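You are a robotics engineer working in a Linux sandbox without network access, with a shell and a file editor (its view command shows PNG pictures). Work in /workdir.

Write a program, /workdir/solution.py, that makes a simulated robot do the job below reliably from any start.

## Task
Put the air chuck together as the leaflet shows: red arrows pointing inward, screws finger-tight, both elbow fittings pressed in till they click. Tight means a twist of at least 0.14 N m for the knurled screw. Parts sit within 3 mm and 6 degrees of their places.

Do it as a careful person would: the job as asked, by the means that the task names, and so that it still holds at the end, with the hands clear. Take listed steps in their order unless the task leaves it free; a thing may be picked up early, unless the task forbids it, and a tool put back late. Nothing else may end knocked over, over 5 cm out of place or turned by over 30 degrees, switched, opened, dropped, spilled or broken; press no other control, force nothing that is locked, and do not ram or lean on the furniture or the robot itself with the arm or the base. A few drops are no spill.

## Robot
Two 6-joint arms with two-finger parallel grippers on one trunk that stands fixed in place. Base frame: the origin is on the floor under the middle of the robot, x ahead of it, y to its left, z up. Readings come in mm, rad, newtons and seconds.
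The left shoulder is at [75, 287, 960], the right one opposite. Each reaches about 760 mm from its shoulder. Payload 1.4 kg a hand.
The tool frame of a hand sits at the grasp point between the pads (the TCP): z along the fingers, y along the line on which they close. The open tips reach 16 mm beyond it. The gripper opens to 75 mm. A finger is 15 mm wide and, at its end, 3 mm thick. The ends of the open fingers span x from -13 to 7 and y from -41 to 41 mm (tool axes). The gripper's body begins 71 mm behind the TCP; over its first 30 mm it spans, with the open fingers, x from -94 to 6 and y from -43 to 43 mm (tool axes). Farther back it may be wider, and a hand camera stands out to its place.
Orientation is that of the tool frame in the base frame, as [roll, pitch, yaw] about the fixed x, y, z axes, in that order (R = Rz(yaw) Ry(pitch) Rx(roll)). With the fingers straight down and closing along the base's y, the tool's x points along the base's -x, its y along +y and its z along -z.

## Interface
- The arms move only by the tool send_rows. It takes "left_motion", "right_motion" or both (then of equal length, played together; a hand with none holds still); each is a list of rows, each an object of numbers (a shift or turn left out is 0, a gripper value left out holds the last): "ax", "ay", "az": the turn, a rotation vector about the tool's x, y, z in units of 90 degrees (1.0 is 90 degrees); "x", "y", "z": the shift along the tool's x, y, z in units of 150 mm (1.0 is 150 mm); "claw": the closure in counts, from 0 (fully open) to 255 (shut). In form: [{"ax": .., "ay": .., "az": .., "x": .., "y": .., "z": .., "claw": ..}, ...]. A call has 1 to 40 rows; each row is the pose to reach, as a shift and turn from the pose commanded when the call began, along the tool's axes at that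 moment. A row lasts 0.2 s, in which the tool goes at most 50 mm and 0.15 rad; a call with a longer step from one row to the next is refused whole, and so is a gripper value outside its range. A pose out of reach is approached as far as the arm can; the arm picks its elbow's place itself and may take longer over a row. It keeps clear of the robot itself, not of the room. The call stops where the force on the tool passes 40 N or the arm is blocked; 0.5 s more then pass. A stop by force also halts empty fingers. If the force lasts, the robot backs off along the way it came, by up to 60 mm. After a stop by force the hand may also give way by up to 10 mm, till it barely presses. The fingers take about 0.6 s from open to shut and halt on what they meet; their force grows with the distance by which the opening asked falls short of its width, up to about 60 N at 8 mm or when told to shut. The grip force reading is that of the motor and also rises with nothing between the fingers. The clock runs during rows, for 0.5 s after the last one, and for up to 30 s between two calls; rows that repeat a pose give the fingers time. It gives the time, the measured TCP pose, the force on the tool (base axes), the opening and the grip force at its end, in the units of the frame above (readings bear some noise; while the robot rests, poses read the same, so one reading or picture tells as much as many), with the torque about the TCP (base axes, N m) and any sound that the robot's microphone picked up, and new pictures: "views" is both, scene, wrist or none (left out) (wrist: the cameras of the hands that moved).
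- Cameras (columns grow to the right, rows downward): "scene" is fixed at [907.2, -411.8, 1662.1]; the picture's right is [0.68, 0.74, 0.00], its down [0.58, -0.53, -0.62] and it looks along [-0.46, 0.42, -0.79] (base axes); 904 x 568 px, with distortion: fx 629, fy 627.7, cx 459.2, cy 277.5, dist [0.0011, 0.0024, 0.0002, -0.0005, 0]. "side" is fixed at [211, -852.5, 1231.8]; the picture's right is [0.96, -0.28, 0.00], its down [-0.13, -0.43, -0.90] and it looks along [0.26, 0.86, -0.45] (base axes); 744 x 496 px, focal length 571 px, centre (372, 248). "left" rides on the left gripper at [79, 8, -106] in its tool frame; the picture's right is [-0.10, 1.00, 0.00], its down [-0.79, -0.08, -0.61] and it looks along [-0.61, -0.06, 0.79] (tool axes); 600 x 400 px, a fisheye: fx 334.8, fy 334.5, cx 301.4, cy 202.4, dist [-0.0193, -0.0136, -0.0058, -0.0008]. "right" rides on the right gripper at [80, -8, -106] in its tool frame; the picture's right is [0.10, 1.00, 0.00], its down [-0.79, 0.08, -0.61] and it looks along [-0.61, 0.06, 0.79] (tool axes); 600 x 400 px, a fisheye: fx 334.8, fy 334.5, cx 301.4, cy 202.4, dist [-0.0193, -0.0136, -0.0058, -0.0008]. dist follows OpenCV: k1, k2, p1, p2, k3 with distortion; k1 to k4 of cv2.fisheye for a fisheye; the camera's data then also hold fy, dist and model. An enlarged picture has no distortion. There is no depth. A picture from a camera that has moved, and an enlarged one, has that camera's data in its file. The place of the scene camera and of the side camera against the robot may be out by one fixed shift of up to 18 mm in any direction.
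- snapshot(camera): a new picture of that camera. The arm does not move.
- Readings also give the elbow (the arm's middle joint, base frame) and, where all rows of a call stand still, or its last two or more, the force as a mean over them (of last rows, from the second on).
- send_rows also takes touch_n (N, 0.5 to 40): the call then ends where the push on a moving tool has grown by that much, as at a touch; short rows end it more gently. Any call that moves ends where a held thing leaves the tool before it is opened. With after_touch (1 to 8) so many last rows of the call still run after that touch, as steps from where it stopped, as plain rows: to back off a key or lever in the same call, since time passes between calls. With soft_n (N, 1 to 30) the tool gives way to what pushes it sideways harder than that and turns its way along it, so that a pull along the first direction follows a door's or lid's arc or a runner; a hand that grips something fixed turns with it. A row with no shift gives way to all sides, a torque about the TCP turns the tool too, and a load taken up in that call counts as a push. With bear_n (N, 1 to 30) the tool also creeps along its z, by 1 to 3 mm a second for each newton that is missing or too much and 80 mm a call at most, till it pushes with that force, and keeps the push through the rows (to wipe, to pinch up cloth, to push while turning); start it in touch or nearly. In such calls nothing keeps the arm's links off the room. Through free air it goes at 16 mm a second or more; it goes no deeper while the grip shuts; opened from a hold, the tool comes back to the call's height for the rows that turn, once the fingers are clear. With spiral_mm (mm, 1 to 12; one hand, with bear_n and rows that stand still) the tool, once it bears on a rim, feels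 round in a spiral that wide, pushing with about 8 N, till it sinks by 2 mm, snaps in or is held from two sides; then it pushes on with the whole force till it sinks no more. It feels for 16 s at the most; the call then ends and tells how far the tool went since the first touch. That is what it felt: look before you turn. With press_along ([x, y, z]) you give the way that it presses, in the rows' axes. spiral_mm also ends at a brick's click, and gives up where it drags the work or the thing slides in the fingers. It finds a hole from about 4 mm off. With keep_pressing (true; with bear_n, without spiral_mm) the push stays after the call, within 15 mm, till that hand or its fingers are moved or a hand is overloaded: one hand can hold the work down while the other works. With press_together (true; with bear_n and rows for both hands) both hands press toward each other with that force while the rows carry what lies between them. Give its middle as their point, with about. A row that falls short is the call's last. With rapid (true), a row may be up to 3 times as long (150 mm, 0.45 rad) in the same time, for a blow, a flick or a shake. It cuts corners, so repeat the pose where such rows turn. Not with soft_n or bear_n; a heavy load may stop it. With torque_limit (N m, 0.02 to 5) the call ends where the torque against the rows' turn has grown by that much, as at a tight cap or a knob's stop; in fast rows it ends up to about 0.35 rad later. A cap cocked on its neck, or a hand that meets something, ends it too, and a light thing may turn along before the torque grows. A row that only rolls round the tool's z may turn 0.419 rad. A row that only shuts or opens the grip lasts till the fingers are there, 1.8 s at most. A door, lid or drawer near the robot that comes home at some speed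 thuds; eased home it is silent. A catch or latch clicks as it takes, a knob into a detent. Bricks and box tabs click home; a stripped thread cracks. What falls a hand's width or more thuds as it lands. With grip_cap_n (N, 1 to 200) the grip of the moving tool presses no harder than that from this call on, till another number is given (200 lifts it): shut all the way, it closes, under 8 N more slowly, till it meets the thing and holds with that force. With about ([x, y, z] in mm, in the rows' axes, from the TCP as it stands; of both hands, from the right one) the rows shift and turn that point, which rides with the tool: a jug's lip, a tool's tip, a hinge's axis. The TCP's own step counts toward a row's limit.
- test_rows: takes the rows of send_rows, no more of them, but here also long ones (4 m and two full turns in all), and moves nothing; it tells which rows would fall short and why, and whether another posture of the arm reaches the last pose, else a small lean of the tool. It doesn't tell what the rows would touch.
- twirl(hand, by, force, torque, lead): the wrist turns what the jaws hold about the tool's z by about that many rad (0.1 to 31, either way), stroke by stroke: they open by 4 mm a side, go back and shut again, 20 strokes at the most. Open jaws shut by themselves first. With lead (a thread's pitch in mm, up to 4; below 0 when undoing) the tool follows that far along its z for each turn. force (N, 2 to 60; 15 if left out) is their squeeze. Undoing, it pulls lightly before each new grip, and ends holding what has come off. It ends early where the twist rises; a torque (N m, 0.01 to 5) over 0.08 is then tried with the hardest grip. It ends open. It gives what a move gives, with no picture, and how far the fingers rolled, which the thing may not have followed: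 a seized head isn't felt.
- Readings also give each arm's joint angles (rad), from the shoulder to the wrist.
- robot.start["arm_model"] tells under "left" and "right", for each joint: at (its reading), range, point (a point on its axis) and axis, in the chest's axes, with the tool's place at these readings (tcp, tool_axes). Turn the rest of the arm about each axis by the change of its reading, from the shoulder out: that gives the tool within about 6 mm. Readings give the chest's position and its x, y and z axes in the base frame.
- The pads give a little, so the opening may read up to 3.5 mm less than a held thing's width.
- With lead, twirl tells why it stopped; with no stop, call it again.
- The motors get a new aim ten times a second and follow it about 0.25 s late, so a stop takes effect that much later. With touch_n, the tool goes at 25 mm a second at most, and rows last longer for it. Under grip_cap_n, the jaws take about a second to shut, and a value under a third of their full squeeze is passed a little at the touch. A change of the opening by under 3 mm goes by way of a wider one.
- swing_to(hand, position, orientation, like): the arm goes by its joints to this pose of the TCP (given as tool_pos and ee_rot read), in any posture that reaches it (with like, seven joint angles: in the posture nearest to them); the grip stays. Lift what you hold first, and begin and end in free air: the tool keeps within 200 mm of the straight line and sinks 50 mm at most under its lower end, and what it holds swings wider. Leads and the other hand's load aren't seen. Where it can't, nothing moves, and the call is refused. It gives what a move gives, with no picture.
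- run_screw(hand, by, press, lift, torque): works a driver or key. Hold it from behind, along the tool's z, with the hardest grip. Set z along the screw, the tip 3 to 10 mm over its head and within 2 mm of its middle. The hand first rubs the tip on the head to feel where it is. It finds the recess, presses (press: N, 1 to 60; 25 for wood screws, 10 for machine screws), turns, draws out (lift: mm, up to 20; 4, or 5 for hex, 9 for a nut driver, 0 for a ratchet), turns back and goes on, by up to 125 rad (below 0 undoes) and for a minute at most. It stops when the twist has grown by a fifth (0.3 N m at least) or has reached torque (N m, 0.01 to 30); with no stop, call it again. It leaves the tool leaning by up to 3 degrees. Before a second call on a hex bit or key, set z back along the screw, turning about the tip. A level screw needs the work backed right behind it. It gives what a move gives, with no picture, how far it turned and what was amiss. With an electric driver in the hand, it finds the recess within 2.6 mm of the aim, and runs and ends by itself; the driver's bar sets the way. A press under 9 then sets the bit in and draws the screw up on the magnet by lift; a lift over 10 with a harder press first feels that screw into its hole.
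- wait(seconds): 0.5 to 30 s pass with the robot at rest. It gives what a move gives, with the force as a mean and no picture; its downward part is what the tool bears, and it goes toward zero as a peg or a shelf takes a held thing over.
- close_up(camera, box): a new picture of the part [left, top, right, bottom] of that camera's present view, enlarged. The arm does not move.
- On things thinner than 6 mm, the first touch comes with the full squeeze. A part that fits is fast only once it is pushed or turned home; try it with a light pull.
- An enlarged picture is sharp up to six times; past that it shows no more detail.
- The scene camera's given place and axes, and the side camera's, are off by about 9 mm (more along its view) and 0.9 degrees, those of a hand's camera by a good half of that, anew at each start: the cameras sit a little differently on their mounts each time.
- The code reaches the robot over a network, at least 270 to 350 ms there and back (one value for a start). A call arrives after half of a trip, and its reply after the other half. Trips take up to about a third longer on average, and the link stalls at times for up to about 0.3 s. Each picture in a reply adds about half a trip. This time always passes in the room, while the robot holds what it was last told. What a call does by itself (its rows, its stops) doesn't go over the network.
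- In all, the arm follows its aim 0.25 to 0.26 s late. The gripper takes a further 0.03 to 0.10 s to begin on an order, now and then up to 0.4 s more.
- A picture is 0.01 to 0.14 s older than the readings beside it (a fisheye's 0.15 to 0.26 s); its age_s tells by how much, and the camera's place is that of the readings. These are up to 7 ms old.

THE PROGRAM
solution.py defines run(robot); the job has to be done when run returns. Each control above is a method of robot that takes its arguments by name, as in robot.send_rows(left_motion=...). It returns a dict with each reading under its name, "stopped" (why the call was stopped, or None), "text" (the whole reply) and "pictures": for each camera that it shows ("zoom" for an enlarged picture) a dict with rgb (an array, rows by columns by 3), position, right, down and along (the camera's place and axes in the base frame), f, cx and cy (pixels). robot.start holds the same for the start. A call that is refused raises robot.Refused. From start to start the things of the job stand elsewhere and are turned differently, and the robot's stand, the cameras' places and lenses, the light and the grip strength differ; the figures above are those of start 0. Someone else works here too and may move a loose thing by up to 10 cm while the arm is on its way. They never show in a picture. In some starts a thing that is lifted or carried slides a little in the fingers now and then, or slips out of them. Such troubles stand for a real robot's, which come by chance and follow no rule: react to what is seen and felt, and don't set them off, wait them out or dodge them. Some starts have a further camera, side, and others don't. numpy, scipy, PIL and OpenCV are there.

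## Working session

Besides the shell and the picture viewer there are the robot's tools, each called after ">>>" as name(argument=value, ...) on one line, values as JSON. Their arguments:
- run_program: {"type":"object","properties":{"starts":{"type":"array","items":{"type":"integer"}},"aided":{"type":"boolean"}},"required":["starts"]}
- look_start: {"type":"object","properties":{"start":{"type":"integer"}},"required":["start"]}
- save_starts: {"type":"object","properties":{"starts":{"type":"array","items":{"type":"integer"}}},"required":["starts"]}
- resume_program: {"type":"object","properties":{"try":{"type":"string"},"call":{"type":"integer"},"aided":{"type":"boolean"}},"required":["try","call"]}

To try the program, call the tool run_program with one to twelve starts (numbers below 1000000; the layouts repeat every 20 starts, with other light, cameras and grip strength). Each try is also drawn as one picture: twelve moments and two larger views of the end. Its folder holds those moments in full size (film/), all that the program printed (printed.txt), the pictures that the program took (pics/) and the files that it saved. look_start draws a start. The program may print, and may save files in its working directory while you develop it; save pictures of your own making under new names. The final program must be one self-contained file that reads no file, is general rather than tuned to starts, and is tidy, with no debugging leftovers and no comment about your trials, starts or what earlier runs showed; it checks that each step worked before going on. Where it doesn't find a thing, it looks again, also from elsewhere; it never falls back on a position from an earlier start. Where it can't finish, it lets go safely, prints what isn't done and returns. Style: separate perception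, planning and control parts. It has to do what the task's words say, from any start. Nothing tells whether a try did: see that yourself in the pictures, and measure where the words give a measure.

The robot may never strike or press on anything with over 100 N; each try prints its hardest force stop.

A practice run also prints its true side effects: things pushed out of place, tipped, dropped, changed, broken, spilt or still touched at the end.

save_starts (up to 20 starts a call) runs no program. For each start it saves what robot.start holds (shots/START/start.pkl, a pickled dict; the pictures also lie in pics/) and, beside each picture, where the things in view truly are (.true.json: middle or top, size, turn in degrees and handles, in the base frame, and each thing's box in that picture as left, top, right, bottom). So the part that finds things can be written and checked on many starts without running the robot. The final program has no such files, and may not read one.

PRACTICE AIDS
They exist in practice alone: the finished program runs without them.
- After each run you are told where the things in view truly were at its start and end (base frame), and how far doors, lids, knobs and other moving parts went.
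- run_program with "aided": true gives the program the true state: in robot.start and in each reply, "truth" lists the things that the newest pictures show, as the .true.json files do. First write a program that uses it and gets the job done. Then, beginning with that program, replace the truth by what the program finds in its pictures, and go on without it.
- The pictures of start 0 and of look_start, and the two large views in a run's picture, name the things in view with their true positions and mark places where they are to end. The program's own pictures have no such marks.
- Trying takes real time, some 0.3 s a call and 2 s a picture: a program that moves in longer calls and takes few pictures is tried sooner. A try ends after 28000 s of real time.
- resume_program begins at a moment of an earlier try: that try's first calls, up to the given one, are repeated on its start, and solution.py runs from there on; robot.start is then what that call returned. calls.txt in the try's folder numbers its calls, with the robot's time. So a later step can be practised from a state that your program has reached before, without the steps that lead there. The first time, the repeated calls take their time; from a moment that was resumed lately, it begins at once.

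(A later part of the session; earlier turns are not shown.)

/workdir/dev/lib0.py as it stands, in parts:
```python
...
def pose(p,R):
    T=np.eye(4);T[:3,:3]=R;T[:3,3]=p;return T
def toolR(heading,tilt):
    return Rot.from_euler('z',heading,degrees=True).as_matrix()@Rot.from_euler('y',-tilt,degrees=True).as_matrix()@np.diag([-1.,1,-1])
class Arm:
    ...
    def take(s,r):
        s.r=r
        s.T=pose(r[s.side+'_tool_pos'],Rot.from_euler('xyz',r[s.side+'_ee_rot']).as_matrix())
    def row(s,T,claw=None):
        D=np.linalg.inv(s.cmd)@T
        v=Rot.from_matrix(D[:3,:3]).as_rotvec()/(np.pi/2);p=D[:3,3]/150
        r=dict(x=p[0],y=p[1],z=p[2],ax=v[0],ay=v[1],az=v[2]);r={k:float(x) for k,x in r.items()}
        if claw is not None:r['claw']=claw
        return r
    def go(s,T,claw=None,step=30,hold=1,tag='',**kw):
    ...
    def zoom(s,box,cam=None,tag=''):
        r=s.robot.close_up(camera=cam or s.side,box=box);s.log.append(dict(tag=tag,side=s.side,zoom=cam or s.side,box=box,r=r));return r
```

View /workdir/dev/t.png

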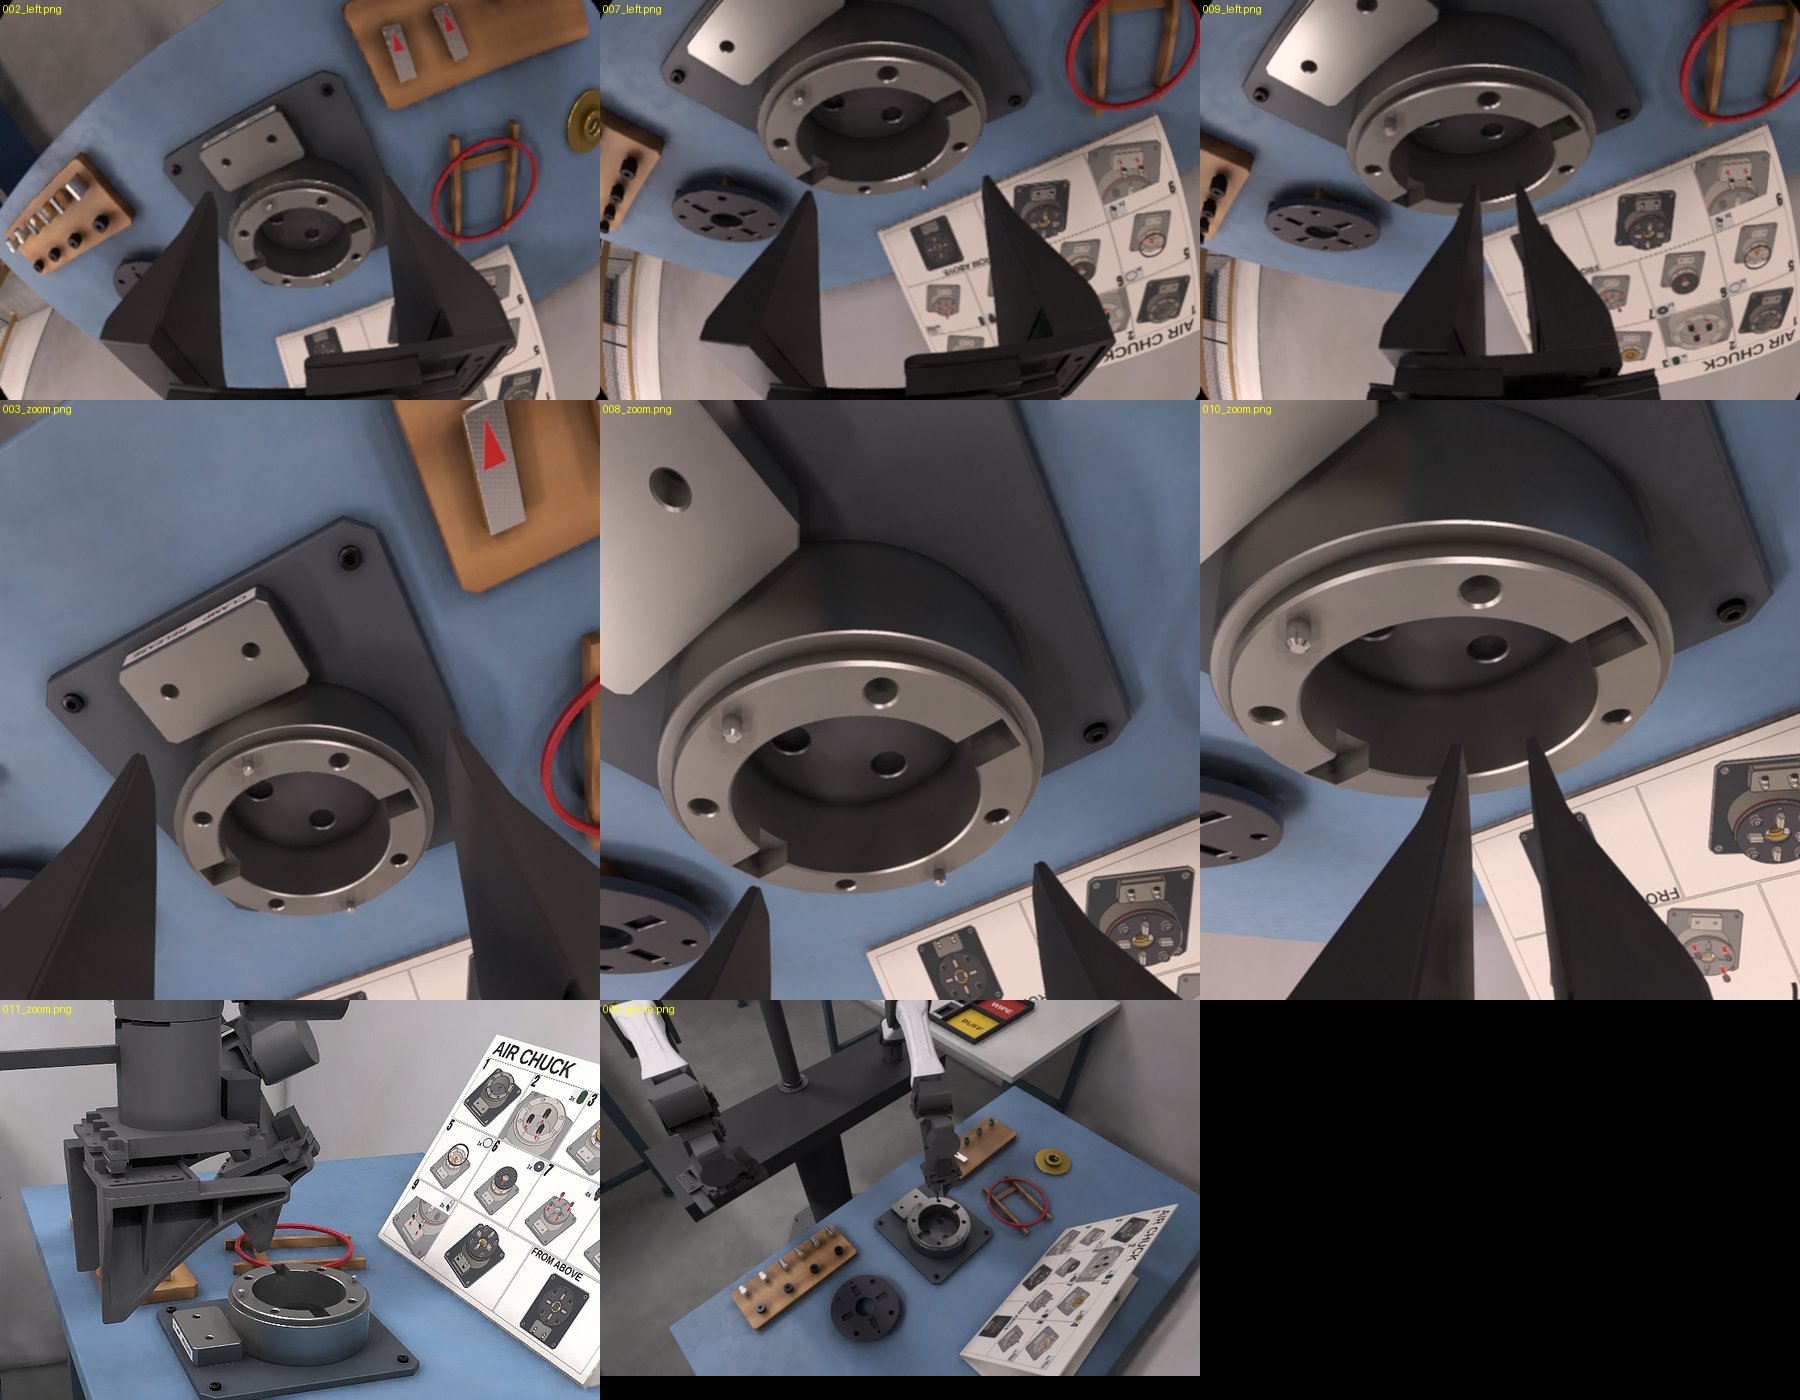

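```bash
cd /workdir; cat > dev/kin.py <<'EOF'
def rotv(v): return Rot.from_rotvec(v).as_matrix()
def Ry(a):
    c,s=np.cos(a),np.sin(a);return np.array([[c,0,s],[0,1,0],[-s,0,c]])
class Kin:
    def __init__(s,side):
        g=s.g=1. if side=='left' else -1.
        s.P=np.array([[60,300*g,920],[80,300*g,960],[80,300*g,1224],[20,300*g,1469],[20,300*g,1543],[20,300*g,1543.]])
        s.A=np.array([[0,0,-g],[0,1,0],[0,1,0],[0,1,0],[-g,0,0],[0,1,0.]])
        s.M=pose([64,133.7*g,1543],np.array([[1,0,0],[0,0,-g],[0,g,0.]]))
    def frames(s,q):
        T=np.eye(4);P=[];A=[]
        for p,a,x in zip(s.P,s.A,q):
            P.append(T[:3,:3]@p+T[:3,3]);A.append(T[:3,:3]@a)
            R=rotv(a*x);T=T@pose(p-R@p,R)
        return T@s.M,np.array(P),np.array(A)
    def fk(s,q): return s.frames(q)[0]
    def jac(s,q):
        T,P,A=s.frames(q);return T,np.vstack([np.cross(A,T[:3,3]-P).T,A.T])
    def ik(s,T,q):
        q=np.array(q,float)
        for _ in range(60):
            F,J=s.jac(q);e=np.r_[T[:3,3]-F[:3,3],Rot.from_matrix(T[:3,:3]@F[:3,:3].T).as_rotvec()*200]
            J[3:]*=200
            if np.abs(e).max()<1e-4:break
            d=np.linalg.solve(J.T@J+np.eye(6)*1e-1,J.T@e);q+=d*min(1,0.3/np.abs(d).max())
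        return q
def q6(r,side): return np.array(r[side+'_joint angles'])[[0,1,3,4,5,6]]
EOF
cat > dev/t1.py <<'EOF'
exec(open('dev/lib0.py').read());exec(open('dev/kin.py').read())
np.set_printoptions(precision=4)
for st in (0,1,5):
  s=pickle.load(open(f'shots/{st}/start.pkl','rb'))
  for side in ('left','right'):
    K=Kin(side);T=pose(s[side+'_tool_pos'],Rot.from_euler('xyz',s[side+'_ee_rot']).as_matrix())
    at=np.array(s['arm_model'][side]['at'])[[0,1,3,4,5,6]]
    print(K.fk(at)[:3,3]-T[:3,3],K.ik(T,at)-at,q6(s,side)-at, s[side+'_ee_rot'])
EOF
python3 dev/t1.py
cat dev/lib0.py dev/kin.py > solution.py; cat >> solution.py <<'EOF'
def run(robot):
    np.set_printoptions(precision=1)
    log=[];L=Arm(robot,'left',log);R=Arm(robot,'right',log)
    import builtins
    t0=time.time();out=[]
    R.go(pose([300,-350,1000],toolR(0,0)))
    L.go(pose([420,150,930],toolR(-20,20)))
    L.go(pose([540,20,870],toolR(-28,32)),hold=3)
    K=Kin('left');q0=K.ik(L.cmd,q6(L.r,'left'))
    def seq(qs,tag):
        rows=[L.row(K.fk(q)) for q in qs]
        r=robot.send_rows(left_motion=rows);L.take(r);L.cmd=K.fk(qs[-1])
        q=K.ik(L.T,q6(r,'left'));out.append((tag,r['t'],qs[-1],q,r['left_force'],r['left_torque']))
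        print(tag,(qs[-1]-q0)*1000,(q-q0)*1000,(q-qs[-1])*1000,r['stopped'])
    sg=np.array([1,1,-1,1,1,1.])
    x=0
    for d,n in((4,10),(-4,20),(4,10)):
        for k in range(n):
            x+=d;seq([q0+sg*x*1e-3],'ramp')
    for k in range(3):
        r=robot.wait(seconds=3);L.take(r);print('wait',(K.ik(L.T,q0)-q0)*1000)
    for rep in range(2):
      for amp,n,per in((0.03,12,1),(0.03,8,2),(0.04,20,1),(0.03,14,2)):
        seq([q0+sg*0.03*(1 if rep else -1)],'away')
        qs=[]
        for k in range(n): qs+=[q0+sg*amp*(1-k/n)*(-1)**k]*per
        seq(qs+[q0],f'degauss{amp},{n},{per}')
    print('real',time.time()-t0)
    pickle.dump(out,open('out.pkl','wb'))
    print('.'*3000)
EOF
```

```text
[0.2074 0.294  0.064 ] [ 0.001  -0.0003  0.0006 -0.0007 -0.0002  0.0013] [ 0.0005 -0.0003 -0.0003  0.0009 -0.0001  0.0004] [-3.124, 0.004, 3.138]
[ 0.2131  0.0022 -0.0128] [ 0.0007 -0.0003  0.0003  0.0004  0.0008  0.0005] [-0.0006  0.0003 -0.0001 -0.      0.0009 -0.001 ] [3.133, 0.032, -3.14]
[-0.203   0.195   0.1027] [ 0.0006  0.0005 -0.0002 -0.0001 -0.0004  0.0011] [-0.001   0.0003  0.0001  0.0006 -0.0002 -0.0011] [3.126, 0.003, -3.136]
[-0.0284  0.0138 -0.0124] [ 0.0004 -0.0003  0.0003 -0.0005  0.0008  0.0008] [-0.0013  0.0008 -0.0001 -0.0004 -0.0007  0.0005] [-3.136, -0.007, 3.136]
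[ 0.0616  0.1225 -0.0529] [ 0.0001  0.0001 -0.0003  0.0002 -0.0007 -0.0004] [ 0.0005  0.0001 -0.0005 -0.0004  0.0003 -0.0005] [-3.122, 0.005, 3.138]
[ 0.2848 -0.0368 -0.0272] [-0.0004 -0.0015  0.0014 -0.0005  0.0001 -0.0005] [ 0.0009  0.0004  0.0002 -0.0008  0.0005  0.0002] [-3.124, -0.002, 3.138]
```

>>> run_program(starts=[0,1,2])

```text
start 0: the program ran to its end; ended at 107 s after 62 calls; force stops 0; side effects: none; picture: runs/004_start0/film.png
truly, at the start (base frame, mm): green spring middle [411.0, 381.0, 768.0], turned -90.0 degrees; green spring middle [411.0, 326.0, 768.0], turned -90.0 degrees; green spring middle [412.0, 271.0, 768.0], turned -90.0 degrees; bronze piston middle [619.0, 408.0, 748.0], turned -96.0 degrees; wedge slide middle [436.0, 212.0, 764.0], turned 4.0 degrees; wedge slide middle [437.0, 160.0, 764.0], turned -4.0 degrees; red seal ring middle [642.0, 214.0, 757.0], turned -100.0 degrees; chuck cover middle [595.0, -257.0, 759.0], turned -101.0 degrees; locating block middle [392.0, -203.0, 769.0], turned 3.0 degrees; locating block middle [392.0, -247.0, 769.0], turned -3.0 degrees; locating block middle [392.0, -291.0, 769.0], turned 3.0 degrees; locating block middle [392.0, -335.0, 770.0], turned -3.0 degrees; knurled screw middle [448.0, -218.0, 761.0], turned -90.0 degrees; knurled screw middle [448.0, -288.0, 761.0], turned -90.0 degrees; knurled screw middle [448.0, -358.0, 761.0], turned -90.0 degrees; knurled screw middle [447.0, -428.0, 761.0], turned -90.0 degrees
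truly, at the end (base frame, mm): green spring middle [411.0, 381.0, 768.0], turned -90.0 degrees; green spring middle [411.0, 326.0, 768.0], turned -90.0 degrees; green spring middle [412.0, 271.0, 768.0], turned -90.0 degrees; bronze piston middle [619.0, 408.0, 748.0], turned -96.0 degrees; wedge slide middle [436.0, 212.0, 764.0], turned 4.0 degrees; wedge slide middle [437.0, 160.0, 764.0], turned -4.0 degrees; red seal ring middle [642.0, 214.0, 757.0], turned -100.0 degrees; chuck cover middle [595.0, -257.0, 759.0], turned -101.0 degrees; locating block middle [392.0, -203.0, 769.0], turned 3.0 degrees; locating block middle [392.0, -247.0, 769.0], turned -3.0 degrees; locating block middle [392.0, -291.0, 769.0], turned 3.0 degrees; locating block middle [392.0, -335.0, 770.0], turned -3.0 degrees; knurled screw middle [448.0, -218.0, 761.0], turned -90.0 degrees; knurled screw middle [448.0, -288.0, 761.0], turned -90.0 degrees; knurled screw middle [448.0, -358.0, 761.0], turned -90.0 degrees; knurled screw middle [447.0, -428.0, 761.0], turned -90.0 degrees
................................................................................................................................................................................................................................................................................................................................................................................................................................................................................................................................................................................................................................................................................................................................................................................................................................................................................................................................................................................................................................................................................................................................................................................................................................................................................................................................................................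...................................................................................................................................................................................................................................................................................................................................................................................................................................................................................................................................................................................................................................................................................................................................................................................................................................................................................................................................................................................................................................................................................................................................................................................................................................

start 1: the program ran to its end; ended at 113 s after 62 calls; force stops 0; side effects: none; picture: runs/004_start1/film.png
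truly, at the start (base frame, mm): green spring middle [385.0, 437.0, 768.0], turned -84.0 degrees; green spring middle [391.0, 383.0, 768.0], turned -84.0 degrees; green spring middle [397.0, 328.0, 768.0], turned -84.0 degrees; bronze piston middle [587.0, 424.0, 748.0], turned -84.0 degrees; wedge slide middle [427.0, 271.0, 764.0], turned 10.0 degrees; wedge slide middle [433.0, 219.0, 764.0], turned 2.0 degrees; red seal ring middle [633.0, 262.0, 757.0], turned -93.0 degrees; chuck cover middle [606.0, -246.0, 759.0], turned -91.0 degrees; locating block middle [388.0, -222.0, 769.0], turned 11.0 degrees; locating block middle [394.0, -266.0, 769.0], turned 5.0 degrees; locating block middle [400.0, -310.0, 769.0], turned 11.0 degrees; locating block middle [406.0, -353.0, 770.0], turned 5.0 degrees; knurled screw middle [446.0, -229.0, 761.0], turned -82.0 degrees; knurled screw middle [455.0, -299.0, 761.0], turned -82.0 degrees; knurled screw middle [465.0, -368.0, 761.0], turned -82.0 degrees; knurled screw middle [475.0, -437.0, 761.0], turned -82.0 degrees
truly, at the end (base frame, mm): green spring middle [385.0, 437.0, 768.0], turned -84.0 degrees; green spring middle [391.0, 383.0, 768.0], turned -84.0 degrees; green spring middle [397.0, 328.0, 768.0], turned -84.0 degrees; bronze piston middle [587.0, 424.0, 748.0], turned -84.0 degrees; wedge slide middle [427.0, 271.0, 764.0], turned 10.0 degrees; wedge slide middle [433.0, 219.0, 764.0], turned 2.0 degrees; red seal ring middle [633.0, 262.0, 757.0], turned -93.0 degrees; chuck cover middle [606.0, -246.0, 759.0], turned -91.0 degrees; locating block middle [388.0, -222.0, 769.0], turned 11.0 degrees; locating block middle [394.0, -266.0, 769.0], turned 5.0 degrees; locating block middle [400.0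, -310.0, 769.0], turned 11.0 degrees; locating block middle [406.0, -353.0, 770.0], turned 5.0 degrees; knurled screw middle [446.0, -229.0, 761.0], turned -82.0 degrees; knurled screw middle [455.0, -299.0, 761.0], turned -82.0 degrees; knurled screw middle [465.0, -368.0, 761.0], turned -82.0 degrees; knurled screw middle [475.0, -437.0, 761.0], turned -82.0 degrees
............................................................................................................................................................................................................................................................................................................................................................................................................................................................................................................................................................................................................................................................................................................................................................................................................................................................................................................................................................................................................................................................................................................................................................................................................................................................................................................................................................................................................................................................................................................................................................................................................................................................................................................................................................................................................................................................................................................................................................................................................................................................................................................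.......................................................................................................................................................................................................................................................................................................................................................................................................................................................................................

start 2: the program ran to its end; ended at 112 s after 62 calls; force stops 0; side effects: none; picture: runs/004_start2/film.png
truly, at the start (base frame, mm): green spring middle [413.0, 449.0, 768.0], turned -86.0 degrees; green spring middle [416.0, 394.0, 768.0], turned -86.0 degrees; green spring middle [420.0, 339.0, 768.0], turned -86.0 degrees; bronze piston middle [640.0, 416.0, 748.0], turned -84.0 degrees; wedge slide middle [448.0, 281.0, 764.0], turned 8.0 degrees; wedge slide middle [451.0, 229.0, 764.0], turned 0.0 degrees; red seal ring middle [624.0, 209.0, 757.0], turned -103.0 degrees; chuck cover middle [633.0, -264.0, 759.0], turned -79.0 degrees; locating block middle [424.0, -179.0, 769.0], turned -6.0 degrees; locating block middle [416.0, -222.0, 769.0], turned -12.0 degrees; locating block middle [409.0, -265.0, 769.0], turned -6.0 degrees; locating block middle [402.0, -309.0, 770.0], turned -12.0 degrees; knurled screw middle [476.0, -203.0, 761.0], turned -99.0 degrees; knurled screw middle [465.0, -272.0, 761.0], turned -99.0 degrees; knurled screw middle [453.0, -341.0, 761.0], turned -99.0 degrees; knurled screw middle [442.0, -410.0, 761.0], turned -99.0 degrees
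truly, at the end (base frame, mm): green spring middle [413.0, 449.0, 768.0], turned -86.0 degrees; green spring middle [416.0, 394.0, 768.0], turned -86.0 degrees; green spring middle [420.0, 339.0, 768.0], turned -86.0 degrees; bronze piston middle [640.0, 416.0, 748.0], turned -84.0 degrees; wedge slide middle [448.0, 281.0, 764.0], turned 8.0 degrees; wedge slide middle [451.0, 229.0, 764.0], turned 0.0 degrees; red seal ring middle [624.0, 209.0, 757.0], turned -103.0 degrees; chuck cover middle [633.0, -264.0, 759.0], turned -79.0 degrees; locating block middle [424.0, -179.0, 769.0], turned -6.0 degrees; locating block middle [416.0, -222.0, 769.0], turned -12.0 degrees; locating block middle [409.0, -265.0, 769.0], turned -6.0 degrees; locating block middle [402.0, -309.0, 770.0], turned -12.0 degrees; knurled screw middle [476.0, -203.0, 761.0], turned -99.0 degrees; knurled screw middle [465.0, -272.0, 761.0], turned -99.0 degrees; knurled screw middle [453.0, -341.0, 761.0], turned -99.0 degrees; knurled screw middle [442.0, -410.0, 761.0], turned -99.0 degrees
..............................................................................................................................................................................................................................................................................................................................................................................................................................................................................................................................................................................................................................................................................................................................................................................................................................................................................................................................................................................................................................................................................................................................................................................................................................................................................................................................................................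.....................................................................................................................................................................................................................................................................................................................................................................................................................................................................................................................................................................................................................................................................................................................................................................................................................................................................................................................................................................................................................................................................................................................................................................................................................................
```

```bash
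cd /workdir; ls -d runs/*; d=$(ls -d runs/*start0 | tail -1); grep -v '^\.\.\.' $d/printed.txt
```

```text
runs/002_start0
runs/003_start0
runs/004_start0
runs/004_start1
runs/004_start2
 right t 2.3 cmd [ 300. -350. 1000.] err [-1.3  0.5  3.5] [-0.5 -0.1 -0. ] F [-1.1, 1.1, 0.5] w 75.0 None
 left t 4.7 cmd [420. 150. 930.] err [0.4 0.2 7.4] [ 0.2 -0.8  0.4] F [-0.8, -0.5, 1.0] w 75.0 None
 left t 7.6 cmd [540.  20. 870.] err [-1.3  4.2  5.9] [-0.1  0.1  0.8] F [-5.8, 3.9, -0.6] w 75.0 None
ramp [ 4.  4. -4.  4.  4.  4.] [-0.2 -7.8 -1.9 11.3  3.6  8.4] [ -4.2 -11.8   2.1   7.3  -0.4   4.4] None
ramp [ 8.  8. -8.  8.  8.  8.] [ 3.3 -7.2 -5.5 13.3  3.9  8.9] [ -4.7 -15.2   2.5   5.3  -4.1   0.9] None
ramp [ 12.  12. -12.  12.  12.  12.] [ 5.2 -6.1 -5.8 12.5  3.9  8.8] [ -6.8 -18.1   6.2   0.5  -8.1  -3.2] None
ramp [ 16.  16. -16.  16.  16.  16.] [10.2 -0.2 -6.7 14.6  4.5  9. ] [ -5.8 -16.2   9.3  -1.4 -11.5  -7. ] None
ramp [ 20.  20. -20.  20.  20.  20.] [13.4  1.6 -9.3 15.3  5.2 11.7] [ -6.6 -18.4  10.7  -4.7 -14.8  -8.3] None
ramp [ 24.  24. -24.  24.  24.  24.] [ 18.4   6.4 -13.3  18.   13.7  12.6] [ -5.6 -17.6  10.7  -6.  -10.3 -11.4] None
ramp [ 28.  28. -28.  28.  28.  28.] [ 23.5  11.9 -17.   19.5  17.3  20.5] [ -4.5 -16.1  11.   -8.5 -10.7  -7.5] None
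ramp [ 32.  32. -32.  32.  32.  32.] [ 25.3  12.  -16.5  17.9  18.3  22.1] [ -6.7 -20.   15.5 -14.1 -13.7  -9.9] None
ramp [ 36.  36. -36.  36.  36.  36.] [ 32.2  21.7 -30.4  30.8  28.4  28.3] [ -3.8 -14.3   5.6  -5.2  -7.6  -7.7] None
ramp [ 40.  40. -40.  40.  40.  40.] [ 35.4  25.6 -32.8  33.8  32.7  34.6] [ -4.6 -14.4   7.2  -6.2  -7.3  -5.4] None
ramp [ 36.  36. -36.  36.  36.  36.] [ 32.6  27.9 -38.2  34.6  29.9  31.3] [-3.4 -8.1 -2.2 -1.4 -6.1 -4.7] None
ramp [ 32.  32. -32.  32.  32.  32.] [ 31.7  30.  -40.7  37.1  30.4  32.3] [-0.3 -2.  -8.7  5.1 -1.6  0.3] None
ramp [ 28.  28. -28.  28.  28.  28.] [ 29.8  29.7 -24.7  24.4  30.2  32.5] [ 1.8  1.7  3.3 -3.6  2.2  4.5] None
ramp [ 24.  24. -24.  24.  24.  24.] [ 27.7  28.2 -22.4  23.5  30.1  30.7] [ 3.7  4.2  1.6 -0.5  6.1  6.7] None
ramp [ 20.  20. -20.  20.  20.  20.] [ 24.1  27.6 -21.6  23.1  26.3  24.2] [ 4.1  7.6 -1.6  3.1  6.3  4.2] None
ramp [ 16.  16. -16.  16.  16.  16.] [ 21.   28.7 -24.4  24.7  26.8  21.5] [ 5.  12.7 -8.4  8.7 10.8  5.5] None
ramp [ 12.  12. -12.  12.  12.  12.] [ 16.8  27.9 -19.2  17.1  26.3  16.9] [ 4.8 15.9 -7.2  5.1 14.3  4.9] None
ramp [ 8.  8. -8.  8.  8.  8.] [  9.7  27.7 -19.3  18.8  13.1  13.4] [  1.7  19.7 -11.3  10.8   5.1   5.4] None
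ramp [ 4.  4. -4.  4.  4.  4.] [  6.9  24.  -12.2  10.1   8.9   9.1] [ 2.9 20.  -8.2  6.1  4.9  5.1] None
ramp [0. 0. 0. 0. 0. 0.] [ 4.3 20.3 -3.4  6.1 10.   7.8] [ 4.3 20.3 -3.4  6.1 10.   7.8] None
ramp [-4. -4.  4. -4. -4. -4.] [ 0.7 16.6 -0.2  2.4  6.4  2.8] [ 4.7 20.6 -4.2  6.4 10.4  6.8] None
ramp [-8. -8.  8. -8. -8. -8.] [-2.4 18.1 -3.9  6.6  4.7  0.2] [  5.6  26.1 -11.9  14.6  12.7   8.2] None
ramp [-12. -12.  12. -12. -12. -12.] [-8.4  7.2  9.4 -8.2 -4.1 -6.9] [ 3.6 19.2 -2.6  3.8  7.9  5.1] None
ramp [-16. -16.  16. -16. -16. -16.] [-11.5   6.6  11.8  -8.   -4.7  -9.5] [ 4.5 22.6 -4.2  8.  11.3  6.5] None
ramp [-20. -20.  20. -20. -20. -20.] [-15.4   6.4  11.4  -7.5  -8.7 -12.8] [ 4.6 26.4 -8.6 12.5 11.3  7.2] None
ramp [-24. -24.  24. -24. -24. -24.] [-18.9   0.   17.6 -16.4 -13.1 -15.1] [ 5.1 24.  -6.4  7.6 10.9  8.9] None
ramp [-28. -28.  28. -28. -28. -28.] [-22.1  -0.6  15.4 -13.7 -14.7 -17.8] [  5.9  27.4 -12.6  14.3  13.3  10.2] None
ramp [-32. -32.  32. -32. -32. -32.] [-26.8 -10.5  23.6 -22.1 -22.4 -19.3] [ 5.2 21.5 -8.4  9.9  9.6 12.7] None
ramp [-36. -36.  36. -36. -36. -36.] [-31.8 -12.   27.5 -24.5 -25.2 -23.6] [ 4.2 24.  -8.5 11.5 10.8 12.4] None
ramp [-40. -40.  40. -40. -40. -40.] [-36.2 -13.9  29.5 -26.7 -29.5 -27.3] [  3.8  26.1 -10.5  13.3  10.5  12.7] None
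ramp [-36. -36.  36. -36. -36. -36.] [-35.3 -13.9  30.  -27.1 -30.1 -28.2] [ 0.7 22.1 -6.   8.9  5.9  7.8] None
ramp [-32. -32.  32. -32. -32. -32.] [-33.5 -13.7  32.  -31.3 -28.1 -26.7] [-1.5 18.3  0.   0.7  3.9  5.3] None
ramp [-28. -28.  28. -28. -28. -28.] [-30.8 -15.   33.  -31.  -28.3 -28.6] [-2.8 13.   5.  -3.  -0.3 -0.6] None
ramp [-24. -24.  24. -24. -24. -24.] [-29.1 -15.   32.  -25.  -26.4 -25.5] [-5.1  9.   8.  -1.  -2.4 -1.5] None
ramp [-20. -20.  20. -20. -20. -20.] [-26.4 -13.6  30.8 -25.2 -26.  -24.9] [-6.4  6.4 10.8 -5.2 -6.  -4.9] None
ramp [-16. -16.  16. -16. -16. -16.] [-18.8 -14.3  30.8 -24.4 -21.1 -23.5] [-2.8  1.7 14.8 -8.4 -5.1 -7.5] None
ramp [-12. -12.  12. -12. -12. -12.] [-16.9 -15.3  19.7 -12.5 -22.9 -16.9] [ -4.9  -3.3   7.7  -0.5 -10.9  -4.9] None
ramp [-8. -8.  8. -8. -8. -8.] [-11.7 -15.5  18.1 -11.4 -15.6 -13.3] [-3.7 -7.5 10.1 -3.4 -7.6 -5.3] None
ramp [-4. -4.  4. -4. -4. -4.] [ -8.7 -13.7  16.8 -11.  -13.1 -10.8] [-4.7 -9.7 12.8 -7.  -9.1 -6.8] None
ramp [0. 0. 0. 0. 0. 0.] [ -3.8 -14.3  14.3  -6.6  -3.8  -7.5] [ -3.8 -14.3  14.3  -6.6  -3.8  -7.5] None
wait [ -3.8 -13.5  12.8  -6.   -4.9  -9.2]
wait [ -3.3 -12.8  11.5  -5.4  -4.6  -8.7]
wait [ -2.1 -12.9  11.3  -5.1  -4.   -7.8]
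away [-30. -30.  30. -30. -30. -30.] [-24.8 -12.6  17.6 -14.  -22.3 -27. ] [  5.2  17.4 -12.4  16.    7.7   3. ] None
degauss0.03,12,1 [0. 0. 0. 0. 0. 0.] [ 2.2  1.2 -1.3 -3.3  2.8 -1.5] [ 2.2  1.2 -1.3 -3.3  2.8 -1.5] None
away [-30. -30.  30. -30. -30. -30.] [-23.   -1.2  13.7 -19.4 -14.7 -21.2] [  7.   28.8 -16.3  10.6  15.3   8.8] None
degauss0.03,8,2 [0. 0. 0. 0. 0. 0.] [ 0.4  0.4 -2.   2.2 -0.2 -1.2] [ 0.4  0.4 -2.   2.2 -0.2 -1.2] None
away [-30. -30.  30. -30. -30. -30.] [-26.  -14.1  33.3 -26.1 -22.9 -26.3] [ 4.  15.9  3.3  3.9  7.1  3.7] None
degauss0.04,20,1 [0. 0. 0. 0. 0. 0.] [-2.5  3.5 -6.   5.8 -5.  -2. ] [-2.5  3.5 -6.   5.8 -5.  -2. ] None
away [-30. -30.  30. -30. -30. -30.] [-29.3  -7.7  25.6 -21.8 -26.7 -29. ] [ 0.7 22.3 -4.4  8.2  3.3  1. ] None
degauss0.03,14,2 [0. 0. 0. 0. 0. 0.] [-0.6  0.  -3.4  4.   1.3 -0.4] [-0.6  0.  -3.4  4.   1.3 -0.4] None
away [ 30.  30. -30.  30.  30.  30.] [ 22.   13.  -20.6  23.   17.5  20.9] [ -8.  -17.    9.4  -7.  -12.5  -9.1] None
degauss0.03,12,1 [0. 0. 0. 0. 0. 0.] [-2.7  8.6 -0.6  5.4 -1.3 -3.6] [-2.7  8.6 -0.6  5.4 -1.3 -3.6] None
away [ 30.  30. -30.  30.  30.  30.] [25.4 11.5 -7.3 14.5 22.1 24. ] [ -4.6 -18.5  22.7 -15.5  -7.9  -6. ] None
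degauss0.03,8,2 [0. 0. 0. 0. 0. 0.] [-0.1  3.7  6.8 -2.   0.2 -1.5] [-0.1  3.7  6.8 -2.   0.2 -1.5] None
away [ 30.  30. -30.  30.  30.  30.] [ 27.3  10.6 -17.9  16.3  27.7  25.3] [ -2.7 -19.4  12.1 -13.7  -2.3  -4.7] None
degauss0.04,20,1 [0. 0. 0. 0. 0. 0.] [ 0.6  3.5 -4.   2.  -0.2 -1.1] [ 0.6  3.5 -4.   2.  -0.2 -1.1] None
away [ 30.  30. -30.  30.  30.  30.] [ 29.   11.7 -14.   15.2  25.2  23.5] [ -1.  -18.3  16.  -14.8  -4.8  -6.5] None
degauss0.03,14,2 [0. 0. 0. 0. 0. 0.] [-2.2  0.4  1.5 -0.6 -3.8 -3.5] [-2.2  0.4  1.5 -0.6 -3.8 -3.5] None
real 83.92732381820679
```

```bash
cd /workdir; cat > dev/t2.py <<'EOF'
exec(open('dev/lib0.py').read());exec(open('dev/kin.py').read())
import matplotlib; matplotlib.use('Agg'); import matplotlib.pyplot as plt
K=Kin('left')
fig,ax=plt.subplots(3,6,figsize=(18,8))
for st in (0,1,2):
    out=pickle.load(open(f'runs/004_start{st}/out.pkl','rb'))
    E=[];Tq=[]
    for tag,t,qc,q,F,M in out:
        T,J=K.jac(q);J[:3]/=1000
        E.append(qc-q);Tq.append(J.T@np.r_[F,M])
    E=np.array(E);Tq=np.array(Tq)
    for j in range(6):
        p=np.polyfit(E[:,j],Tq[:,j],1);print(st,j,p,np.std(Tq[:,j]-np.polyval(p,E[:,j])))
        qc=np.array([o[2][j] for o in out[:40]]);q=np.array([o[3][j] for o in out[:40]])
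        ax[st,j].plot((qc-qc[-1])*1e3,(q-qc[-1])*1e3,'.-');ax[st,j].grid()
    for o in out:
        if o[0].startswith('deg'): print(o[0],K.fk(o[3])[:3,3]-K.fk(o[2])[:3,3])
plt.tight_layout();plt.savefig('dev/t.png',dpi=80)
EOF
python3 dev/t2.py; pip list 2>/dev/null | head -40
```

```text
Traceback (most recent call last):
  File "/workdir/dev/t2.py", line 2, in <module>
    import matplotlib; matplotlib.use('Agg'); import matplotlib.pyplot as plt
    ^^^^^^^^^^^^^^^^^
ModuleNotFoundError: No module named 'matplotlib'
```

```bash
cd /workdir; python3 -c "
import numpy,scipy,cv2,PIL;print(numpy.__version__,scipy.__version__,cv2.__version__,PIL.__version__)"; cat > dev/t2.py <<'EOF'
exec(open('dev/lib0.py').read());exec(open('dev/kin.py').read())
K=Kin('left')
for st in (0,1,2):
    out=pickle.load(open(f'runs/004_start{st}/out.pkl','rb'))
    E=[];Tq=[]
    for tag,t,qc,q,F,M in out:
        T,J=K.jac(q);J[:3]/=1000
        E.append(qc-q);Tq.append(J.T@np.r_[F,M])
    E=np.array(E);Tq=np.array(Tq)
    print(st,'kp',np.array([np.polyfit(E[:,j],Tq[:,j],1)[0] for j in range(6)]),'off',np.array([np.polyfit(E[:,j],Tq[:,j],1)[1] for j in range(6)]))
    print(' lag up',E[5:10].mean(0)*1e3,'lag down',E[22:30].mean(0)*1e3)
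    for o in out:
        if o[0].startswith('deg'): print('  ',o[0],K.fk(o[3])[:3,3]-K.fk(o[2])[:3,3])
EOF
python3 dev/t2.py
```

```text
2.3.5 1.16.1 4.12.0 12.3.0
0 kp [-48.37  19.   -96.57  91.16   4.93  -8.71] off [ 0.02  0.14 -0.21  0.01  0.    0.  ]
 lag up [  5.03  16.48 -10.02   7.99   9.92   8.38] lag down [ -4.62 -23.9    7.73 -10.11 -10.69  -9.47]
   degauss0.03,12,1 [ 0.5 -1.1  0.1]
   degauss0.03,8,2 [-0.1 -0.2  0.3]
   degauss0.04,20,1 [ 0.3  0.6 -0.4]
   degauss0.03,14,2 [0.3 0.5 0.8]
   degauss0.03,12,1 [-0.9  2.2 -4.9]
   degauss0.03,8,2 [-1.4  1.  -4.1]
   degauss0.04,20,1 [ 0.1 -0.4 -0.7]
   degauss0.03,14,2 [ 0.1  0.8 -0.7]
1 kp [-38.44  19.46 -96.65 102.72   3.05  -9.41] off [-0.07  0.25 -0.27  0.    0.02  0.  ]
 lag up [  6.48  16.81 -10.83   9.28  13.13   5.55] lag down [ -5.68 -18.12  -2.32  -2.88 -11.17  -7.39]
   degauss0.03,12,1 [-1.5  0.9 -0.9]
   degauss0.03,8,2 [-1.9  0.7 -3.4]
   degauss0.04,20,1 [-1.3  0.1 -1.6]
   degauss0.03,14,2 [-2.5  0.1 -3.7]
   degauss0.03,12,1 [-0.8  0.3 -1.6]
   degauss0.03,8,2 [-2.1  1.5 -2.9]
   degauss0.04,20,1 [-0.6  0.8 -0.9]
   degauss0.03,14,2 [-1.3  0.5 -0.7]
2 kp [ -45.11   25.47 -105.89  111.46    4.86   -8.14] off [ 0.1   0.06 -0.42  0.01 -0.01  0.  ]
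 lag up [ 5.49 16.02 -9.14  4.48 11.36 10.03] lag down [ -4.33 -21.73   6.7   -8.12 -10.53  -8.98]
   degauss0.03,12,1 [-1.4  0.5  0.4]
   degauss0.03,8,2 [-2.6  1.1 -3.8]
   degauss0.04,20,1 [-1.1  2.1 -2.3]
   degauss0.03,14,2 [-0.9  2.   0. ]
   degauss0.03,12,1 [-1.8  0.1 -2.2]
   degauss0.03,8,2 [-0.8  1.5 -0.5]
   degauss0.04,20,1 [-1.   0.2 -0.4]
   degauss0.03,14,2 [-0.5  0.1 -1.2]
```

```bash
cd /workdir
cat > dev/exp.py <<'EOF'
import cv2, builtins
_txt=open('log.txt','w')
def print(*a): builtins.print(*a,file=_txt,flush=True)
def fish(pic,P):
    C=np.array([pic['right'],pic['down'],pic['along']]);X=(np.atleast_2d(P)-pic['position'])@C.T
    r=np.hypot(X[:,0],X[:,1]);th=np.arctan2(r,X[:,2]);k=pic['dist']
    d=th*(1+k[0]*th**2+k[1]*th**4+k[2]*th**6+k[3]*th**8)/np.maximum(r,1e-9)
    return np.c_[pic['cx']+pic['f']*X[:,0]*d,pic['cy']+pic['fy']*X[:,1]*d]
def campic(robot,A):
    p=dict(robot.start['pictures'][A.side]);s=robot.start
    T0=pose(s[A.side+'_tool_pos'],Rot.from_euler('xyz',s[A.side+'_ee_rot']).as_matrix());D=A.T@np.linalg.inv(T0)
    p['position']=D[:3,:3]@p['position']+D[:3,3]
    for k in('right','down','along'):p[k]=D[:3,:3]@p[k]
    return p
def look(robot,A,P,tag,m=12):
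    uv=fish(campic(robot,A),P);lo=uv.min(0)-m;hi=uv.max(0)+m
    box=[int(max(lo[0],60)),int(max(lo[1],0)),int(min(hi[0],540)),int(min(hi[1],400))]
    if box[2]-box[0]>20 and box[3]-box[1]>20: return A.zoom(box,tag=tag)
def ball(c,r,h=(0,)):
    a=np.arange(12)*np.pi/6;return np.vstack([np.c_[c[0]+r*np.cos(a),c[1]+r*np.sin(a),np.full(12,c[2]+z)] for z in h])
def reach(side,T):
    K=Kin(side);q=K.ik(T,[0.3,0.6,1.3,0.7,1.57,0])
    ok=np.abs(K.fk(q)-T).max()<.1 and q[2]>0.45 and q[1]<1.9 and abs(q[3])<1.42 and 0.2<q[4]<2.9 and abs(q[5])<1.9
    return ok,q
def dump(log):
    for e in log:
        e['r']=dict(e['r']);e['r']['pictures']={k:dict(p,rgb=cv2.imencode('.png',np.ascontiguousarray(p['rgb']))[1].tobytes()) for k,p in (e['r'].get('pictures') or {}).items()}
    pickle.dump(log,open('log.pkl','wb'))
EOF
cat dev/lib0.py dev/kin.py dev/exp.py > solution.py; cat >> solution.py <<'EOF'
def run(robot):
    log=[dict(tag='start',r=robot.start)];L=Arm(robot,'left',log);R=Arm(robot,'right',log)
    C=np.array([560,19,800.]);rng=np.random.default_rng(1)
    R.go(pose([300,-350,1000],toolR(0,0)));L.go(pose([300,350,1000],toolR(0,0)))
    for A,g in((L,1),(R,-1)):
        def view(p,h,t,P,tag,claw=None,full=False):
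            T=pose(p,toolR(h,t))
            ok,q=reach(A.side,T)
            if not ok: print('skip',tag,p,h,t,q);return False
            A.go(T,claw=claw,hold=2,tag=tag,**({'views':'wrist'} if full else {}))
            for X in P: look(robot,A,X,tag)
            return True
        if g==1:
            view([440,300,900],0,5,[ball([425,270,758],160)],'tray',full=True)
            view([430,326,810],0,15,[ball([411,326,758],30,(0,20))],'spring')
            view([460,186,810],-15,15,[ball([436,186,758],50,(0,12))],'slide')
            view([450,186,800],-60,25,[ball([436,186,758],50,(0,12))],'slide')
            view([630,408,820],10,38,[ball([619,408,745],55,(0,12))],'piston')
            view([620,214,840],-10,35,[ball([642,214,757],90)],'ring')
            view([500,214,920],-10,25,[ball([642,214,757],90)],'ring')
        else:
            view([440,-300,900],0,5,[ball([420,-320,758],170)],'tray',full=True)
            view([410,-247,820],0,15,[ball([392,-247,758],30,(0,23))],'block')
            view([400,-247,810],60,25,[ball([392,-247,758],30,(0,23))],'block')
            view([465,-288,815],0,15,[ball([448,-288,758],25,(0,20))],'screw')
            view([410,-400,830],0,15,[ball([392,-401,758],40,(0,30))],'elbow')
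            view([400,-400,820],-70,25,[ball([392,-401,758],40,(0,30))],'elbow')
            view([600,-257,840],0,35,[ball([595,-257,764],80)],'cover')
            view([520,-257,900],0,22,[ball([595,-257,764],80)],'cover')
        view([460,100*g,920],-25*g,12,[ball([530,19,760],150)],'chuck',full=True)
        n=0
        while n<14:
            p=C+[rng.uniform(-90,50),rng.uniform(-50,50),rng.uniform(35,110)];h=g*rng.uniform(-80,15);t=rng.uniform(10,40)
            if not reach(A.side,pose(p,toolR(h,t)))[0]: continue
            v=toolR(h,t)[:,2];
            if np.hypot(*(C-p)[:2])>30 and (C-p)[:2]@v[:2]<-10: continue
            n+=1
            view(p,h,t,[np.vstack([ball(C,80),ball([452,19,770],45)])],'chuck',claw=[0,0,100,200,255,170,0][n%7])
        A.go(pose([450,200*g,950],toolR(0,20)),claw=0);A.go(pose([300,350*g,1000],toolR(0,0)))
    dump(log)
EOF
```

```text
(no output)
```

>>> run_program(starts=[0,20,40])

```text
start 0: the program ran to its end; ended at 147 s after 96 calls; force stops 0; side effects: none; picture: runs/005_start0/film.png
truly, at the start (base frame, mm): green spring middle [411.0, 381.0, 768.0], turned -90.0 degrees; green spring middle [411.0, 326.0, 768.0], turned -90.0 degrees; green spring middle [412.0, 271.0, 768.0], turned -90.0 degrees; bronze piston middle [619.0, 408.0, 748.0], turned -96.0 degrees; wedge slide middle [436.0, 212.0, 764.0], turned 4.0 degrees; wedge slide middle [437.0, 160.0, 764.0], turned -4.0 degrees; red seal ring middle [642.0, 214.0, 757.0], turned -100.0 degrees; chuck cover middle [595.0, -257.0, 759.0], turned -101.0 degrees; locating block middle [392.0, -203.0, 769.0], turned 3.0 degrees; locating block middle [392.0, -247.0, 769.0], turned -3.0 degrees; locating block middle [392.0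, -291.0, 769.0], turned 3.0 degrees; locating block middle [392.0, -335.0, 770.0], turned -3.0 degrees; knurled screw middle [448.0, -218.0, 761.0], turned -90.0 degrees; knurled screw middle [448.0, -288.0, 761.0], turned -90.0 degrees; knurled screw middle [448.0, -358.0, 761.0], turned -90.0 degrees; knurled screw middle [447.0, -428.0, 761.0], turned -90.0 degrees
truly, at the end (base frame, mm): green spring middle [411.0, 381.0, 768.0], turned -90.0 degrees; green spring middle [411.0, 326.0, 768.0], turned -90.0 degrees; green spring middle [412.0, 271.0, 768.0], turned -90.0 degrees; bronze piston middle [619.0, 408.0, 748.0], turned -96.0 degrees; wedge slide middle [436.0, 212.0, 764.0], turned 4.0 degrees; wedge slide middle [437.0, 160.0, 764.0], turned -4.0 degrees; red seal ring middle [642.0, 214.0, 757.0], turned -100.0 degrees; chuck cover middle [595.0, -257.0, 759.0], turned -101.0 degrees; locating block middle [392.0, -203.0, 769.0], turned 3.0 degrees; locating block middle [392.0, -247.0, 769.0], turned -3.0 degrees; locating block middle [392.0, -291.0, 769.0], turned 3.0 degrees; locating block middle [392.0, -335.0, 770.0], turned -3.0 degrees; knurled screw middle [448.0, -218.0, 761.0], turned -90.0 degrees; knurled screw middle [448.0, -288.0, 761.0], turned -90.0 degrees; knurled screw middle [448.0, -358.0, 761.0], turned -90.0 degrees; knurled screw middle [447.0, -428.0, 761.0], turned -90.0 degrees

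start 20: the program ran to its end; ended at 149 s after 96 calls; force stops 0; side effects: none; picture: runs/005_start20/film.png
truly, at the start (base frame, mm): green spring middle [411.0, 381.0, 768.0], turned -90.0 degrees; green spring middle [411.0, 326.0, 768.0], turned -90.0 degrees; green spring middle [412.0, 271.0, 768.0], turned -90.0 degrees; bronze piston middle [619.0, 408.0, 748.0], turned -96.0 degrees; wedge slide middle [436.0, 212.0, 764.0], turned 4.0 degrees; wedge slide middle [437.0, 160.0, 764.0], turned -4.0 degrees; red seal ring middle [642.0, 214.0, 757.0], turned -100.0 degrees; chuck cover middle [595.0, -257.0, 759.0], turned -101.0 degrees; locating block middle [392.0, -203.0, 769.0], turned 3.0 degrees; locating block middle [392.0, -247.0, 769.0], turned -3.0 degrees; locating block middle [392.0, -291.0, 769.0], turned 3.0 degrees; locating block middle [392.0, -335.0, 770.0], turned -3.0 degrees; knurled screw middle [448.0, -218.0, 761.0], turned -90.0 degrees; knurled screw middle [448.0, -288.0, 761.0], turned -90.0 degrees; knurled screw middle [448.0, -358.0, 761.0], turned -90.0 degrees; knurled screw middle [447.0, -428.0, 761.0], turned -90.0 degrees
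truly, at the end (base frame, mm): green spring middle [411.0, 381.0, 768.0], turned -90.0 degrees; green spring middle [411.0, 326.0, 768.0], turned -90.0 degrees; green spring middle [412.0, 271.0, 768.0], turned -90.0 degrees; bronze piston middle [619.0, 408.0, 748.0], turned -96.0 degrees; wedge slide middle [436.0, 212.0, 764.0], turned 4.0 degrees; wedge slide middle [437.0, 160.0, 764.0], turned -4.0 degrees; red seal ring middle [642.0, 214.0, 757.0], turned -100.0 degrees; chuck cover middle [595.0, -257.0, 759.0], turned -101.0 degrees; locating block middle [392.0, -203.0, 769.0], turned 3.0 degrees; locating block middle [392.0, -247.0, 769.0], turned -3.0 degrees; locating block middle [392.0, -291.0, 769.0], turned 3.0 degrees; locating block middle [392.0, -335.0, 770.0], turned -3.0 degrees; knurled screw middle [448.0, -218.0, 761.0], turned -90.0 degrees; knurled screw middle [448.0, -288.0, 761.0], turned -90.0 degrees; knurled screw middle [448.0, -358.0, 761.0], turned -90.0 degrees; knurled screw middle [447.0, -428.0, 761.0], turned -90.0 degrees

start 40: the program ran to its end; ended at 149 s after 96 calls; force stops 0; side effects: none; picture: runs/005_start40/film.png
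truly, at the start (base frame, mm): green spring middle [411.0, 381.0, 768.0], turned -90.0 degrees; green spring middle [411.0, 326.0, 768.0], turned -90.0 degrees; green spring middle [412.0, 271.0, 768.0], turned -90.0 degrees; bronze piston middle [619.0, 408.0, 748.0], turned -96.0 degrees; wedge slide middle [436.0, 212.0, 764.0], turned 4.0 degrees; wedge slide middle [437.0, 160.0, 764.0], turned -4.0 degrees; red seal ring middle [642.0, 214.0, 757.0], turned -100.0 degrees; chuck cover middle [595.0, -257.0, 759.0], turned -101.0 degrees; locating block middle [392.0, -203.0, 769.0], turned 3.0 degrees; locating block middle [392.0, -247.0, 769.0], turned -3.0 degrees; locating block middle [392.0, -291.0, 769.0], turned 3.0 degrees; locating block middle [392.0, -335.0, 770.0], turned -3.0 degrees; knurled screw middle [448.0, -218.0, 761.0], turned -90.0 degrees; knurled screw middle [448.0, -288.0, 761.0], turned -90.0 degrees; knurled screw middle [448.0, -358.0, 761.0], turned -90.0 degrees; knurled screw middle [447.0, -428.0, 761.0], turned -90.0 degrees
truly, at the end (base frame, mm): green spring middle [411.0, 381.0, 768.0], turned -90.0 degrees; green spring middle [411.0, 326.0, 768.0], turned -90.0 degrees; green spring middle [412.0, 271.0, 768.0], turned -90.0 degrees; bronze piston middle [619.0, 408.0, 748.0], turned -96.0 degrees; wedge slide middle [436.0, 212.0, 764.0], turned 4.0 degrees; wedge slide middle [437.0, 160.0, 764.0], turned -4.0 degrees; red seal ring middle [642.0, 214.0, 757.0], turned -100.0 degrees; chuck cover middle [595.0, -257.0, 759.0], turned -101.0 degrees; locating block middle [392.0, -203.0, 769.0], turned 3.0 degrees; locating block middle [392.0, -247.0, 769.0], turned -3.0 degrees; locating block middle [392.0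, -291.0, 769.0], turned 3.0 degrees; locating block middle [392.0, -335.0, 770.0], turned -3.0 degrees; knurled screw middle [448.0, -218.0, 761.0], turned -90.0 degrees; knurled screw middle [448.0, -288.0, 761.0], turned -90.0 degrees; knurled screw middle [448.0, -358.0, 761.0], turned -90.0 degrees; knurled screw middle [447.0, -428.0, 761.0], turned -90.0 degrees
```

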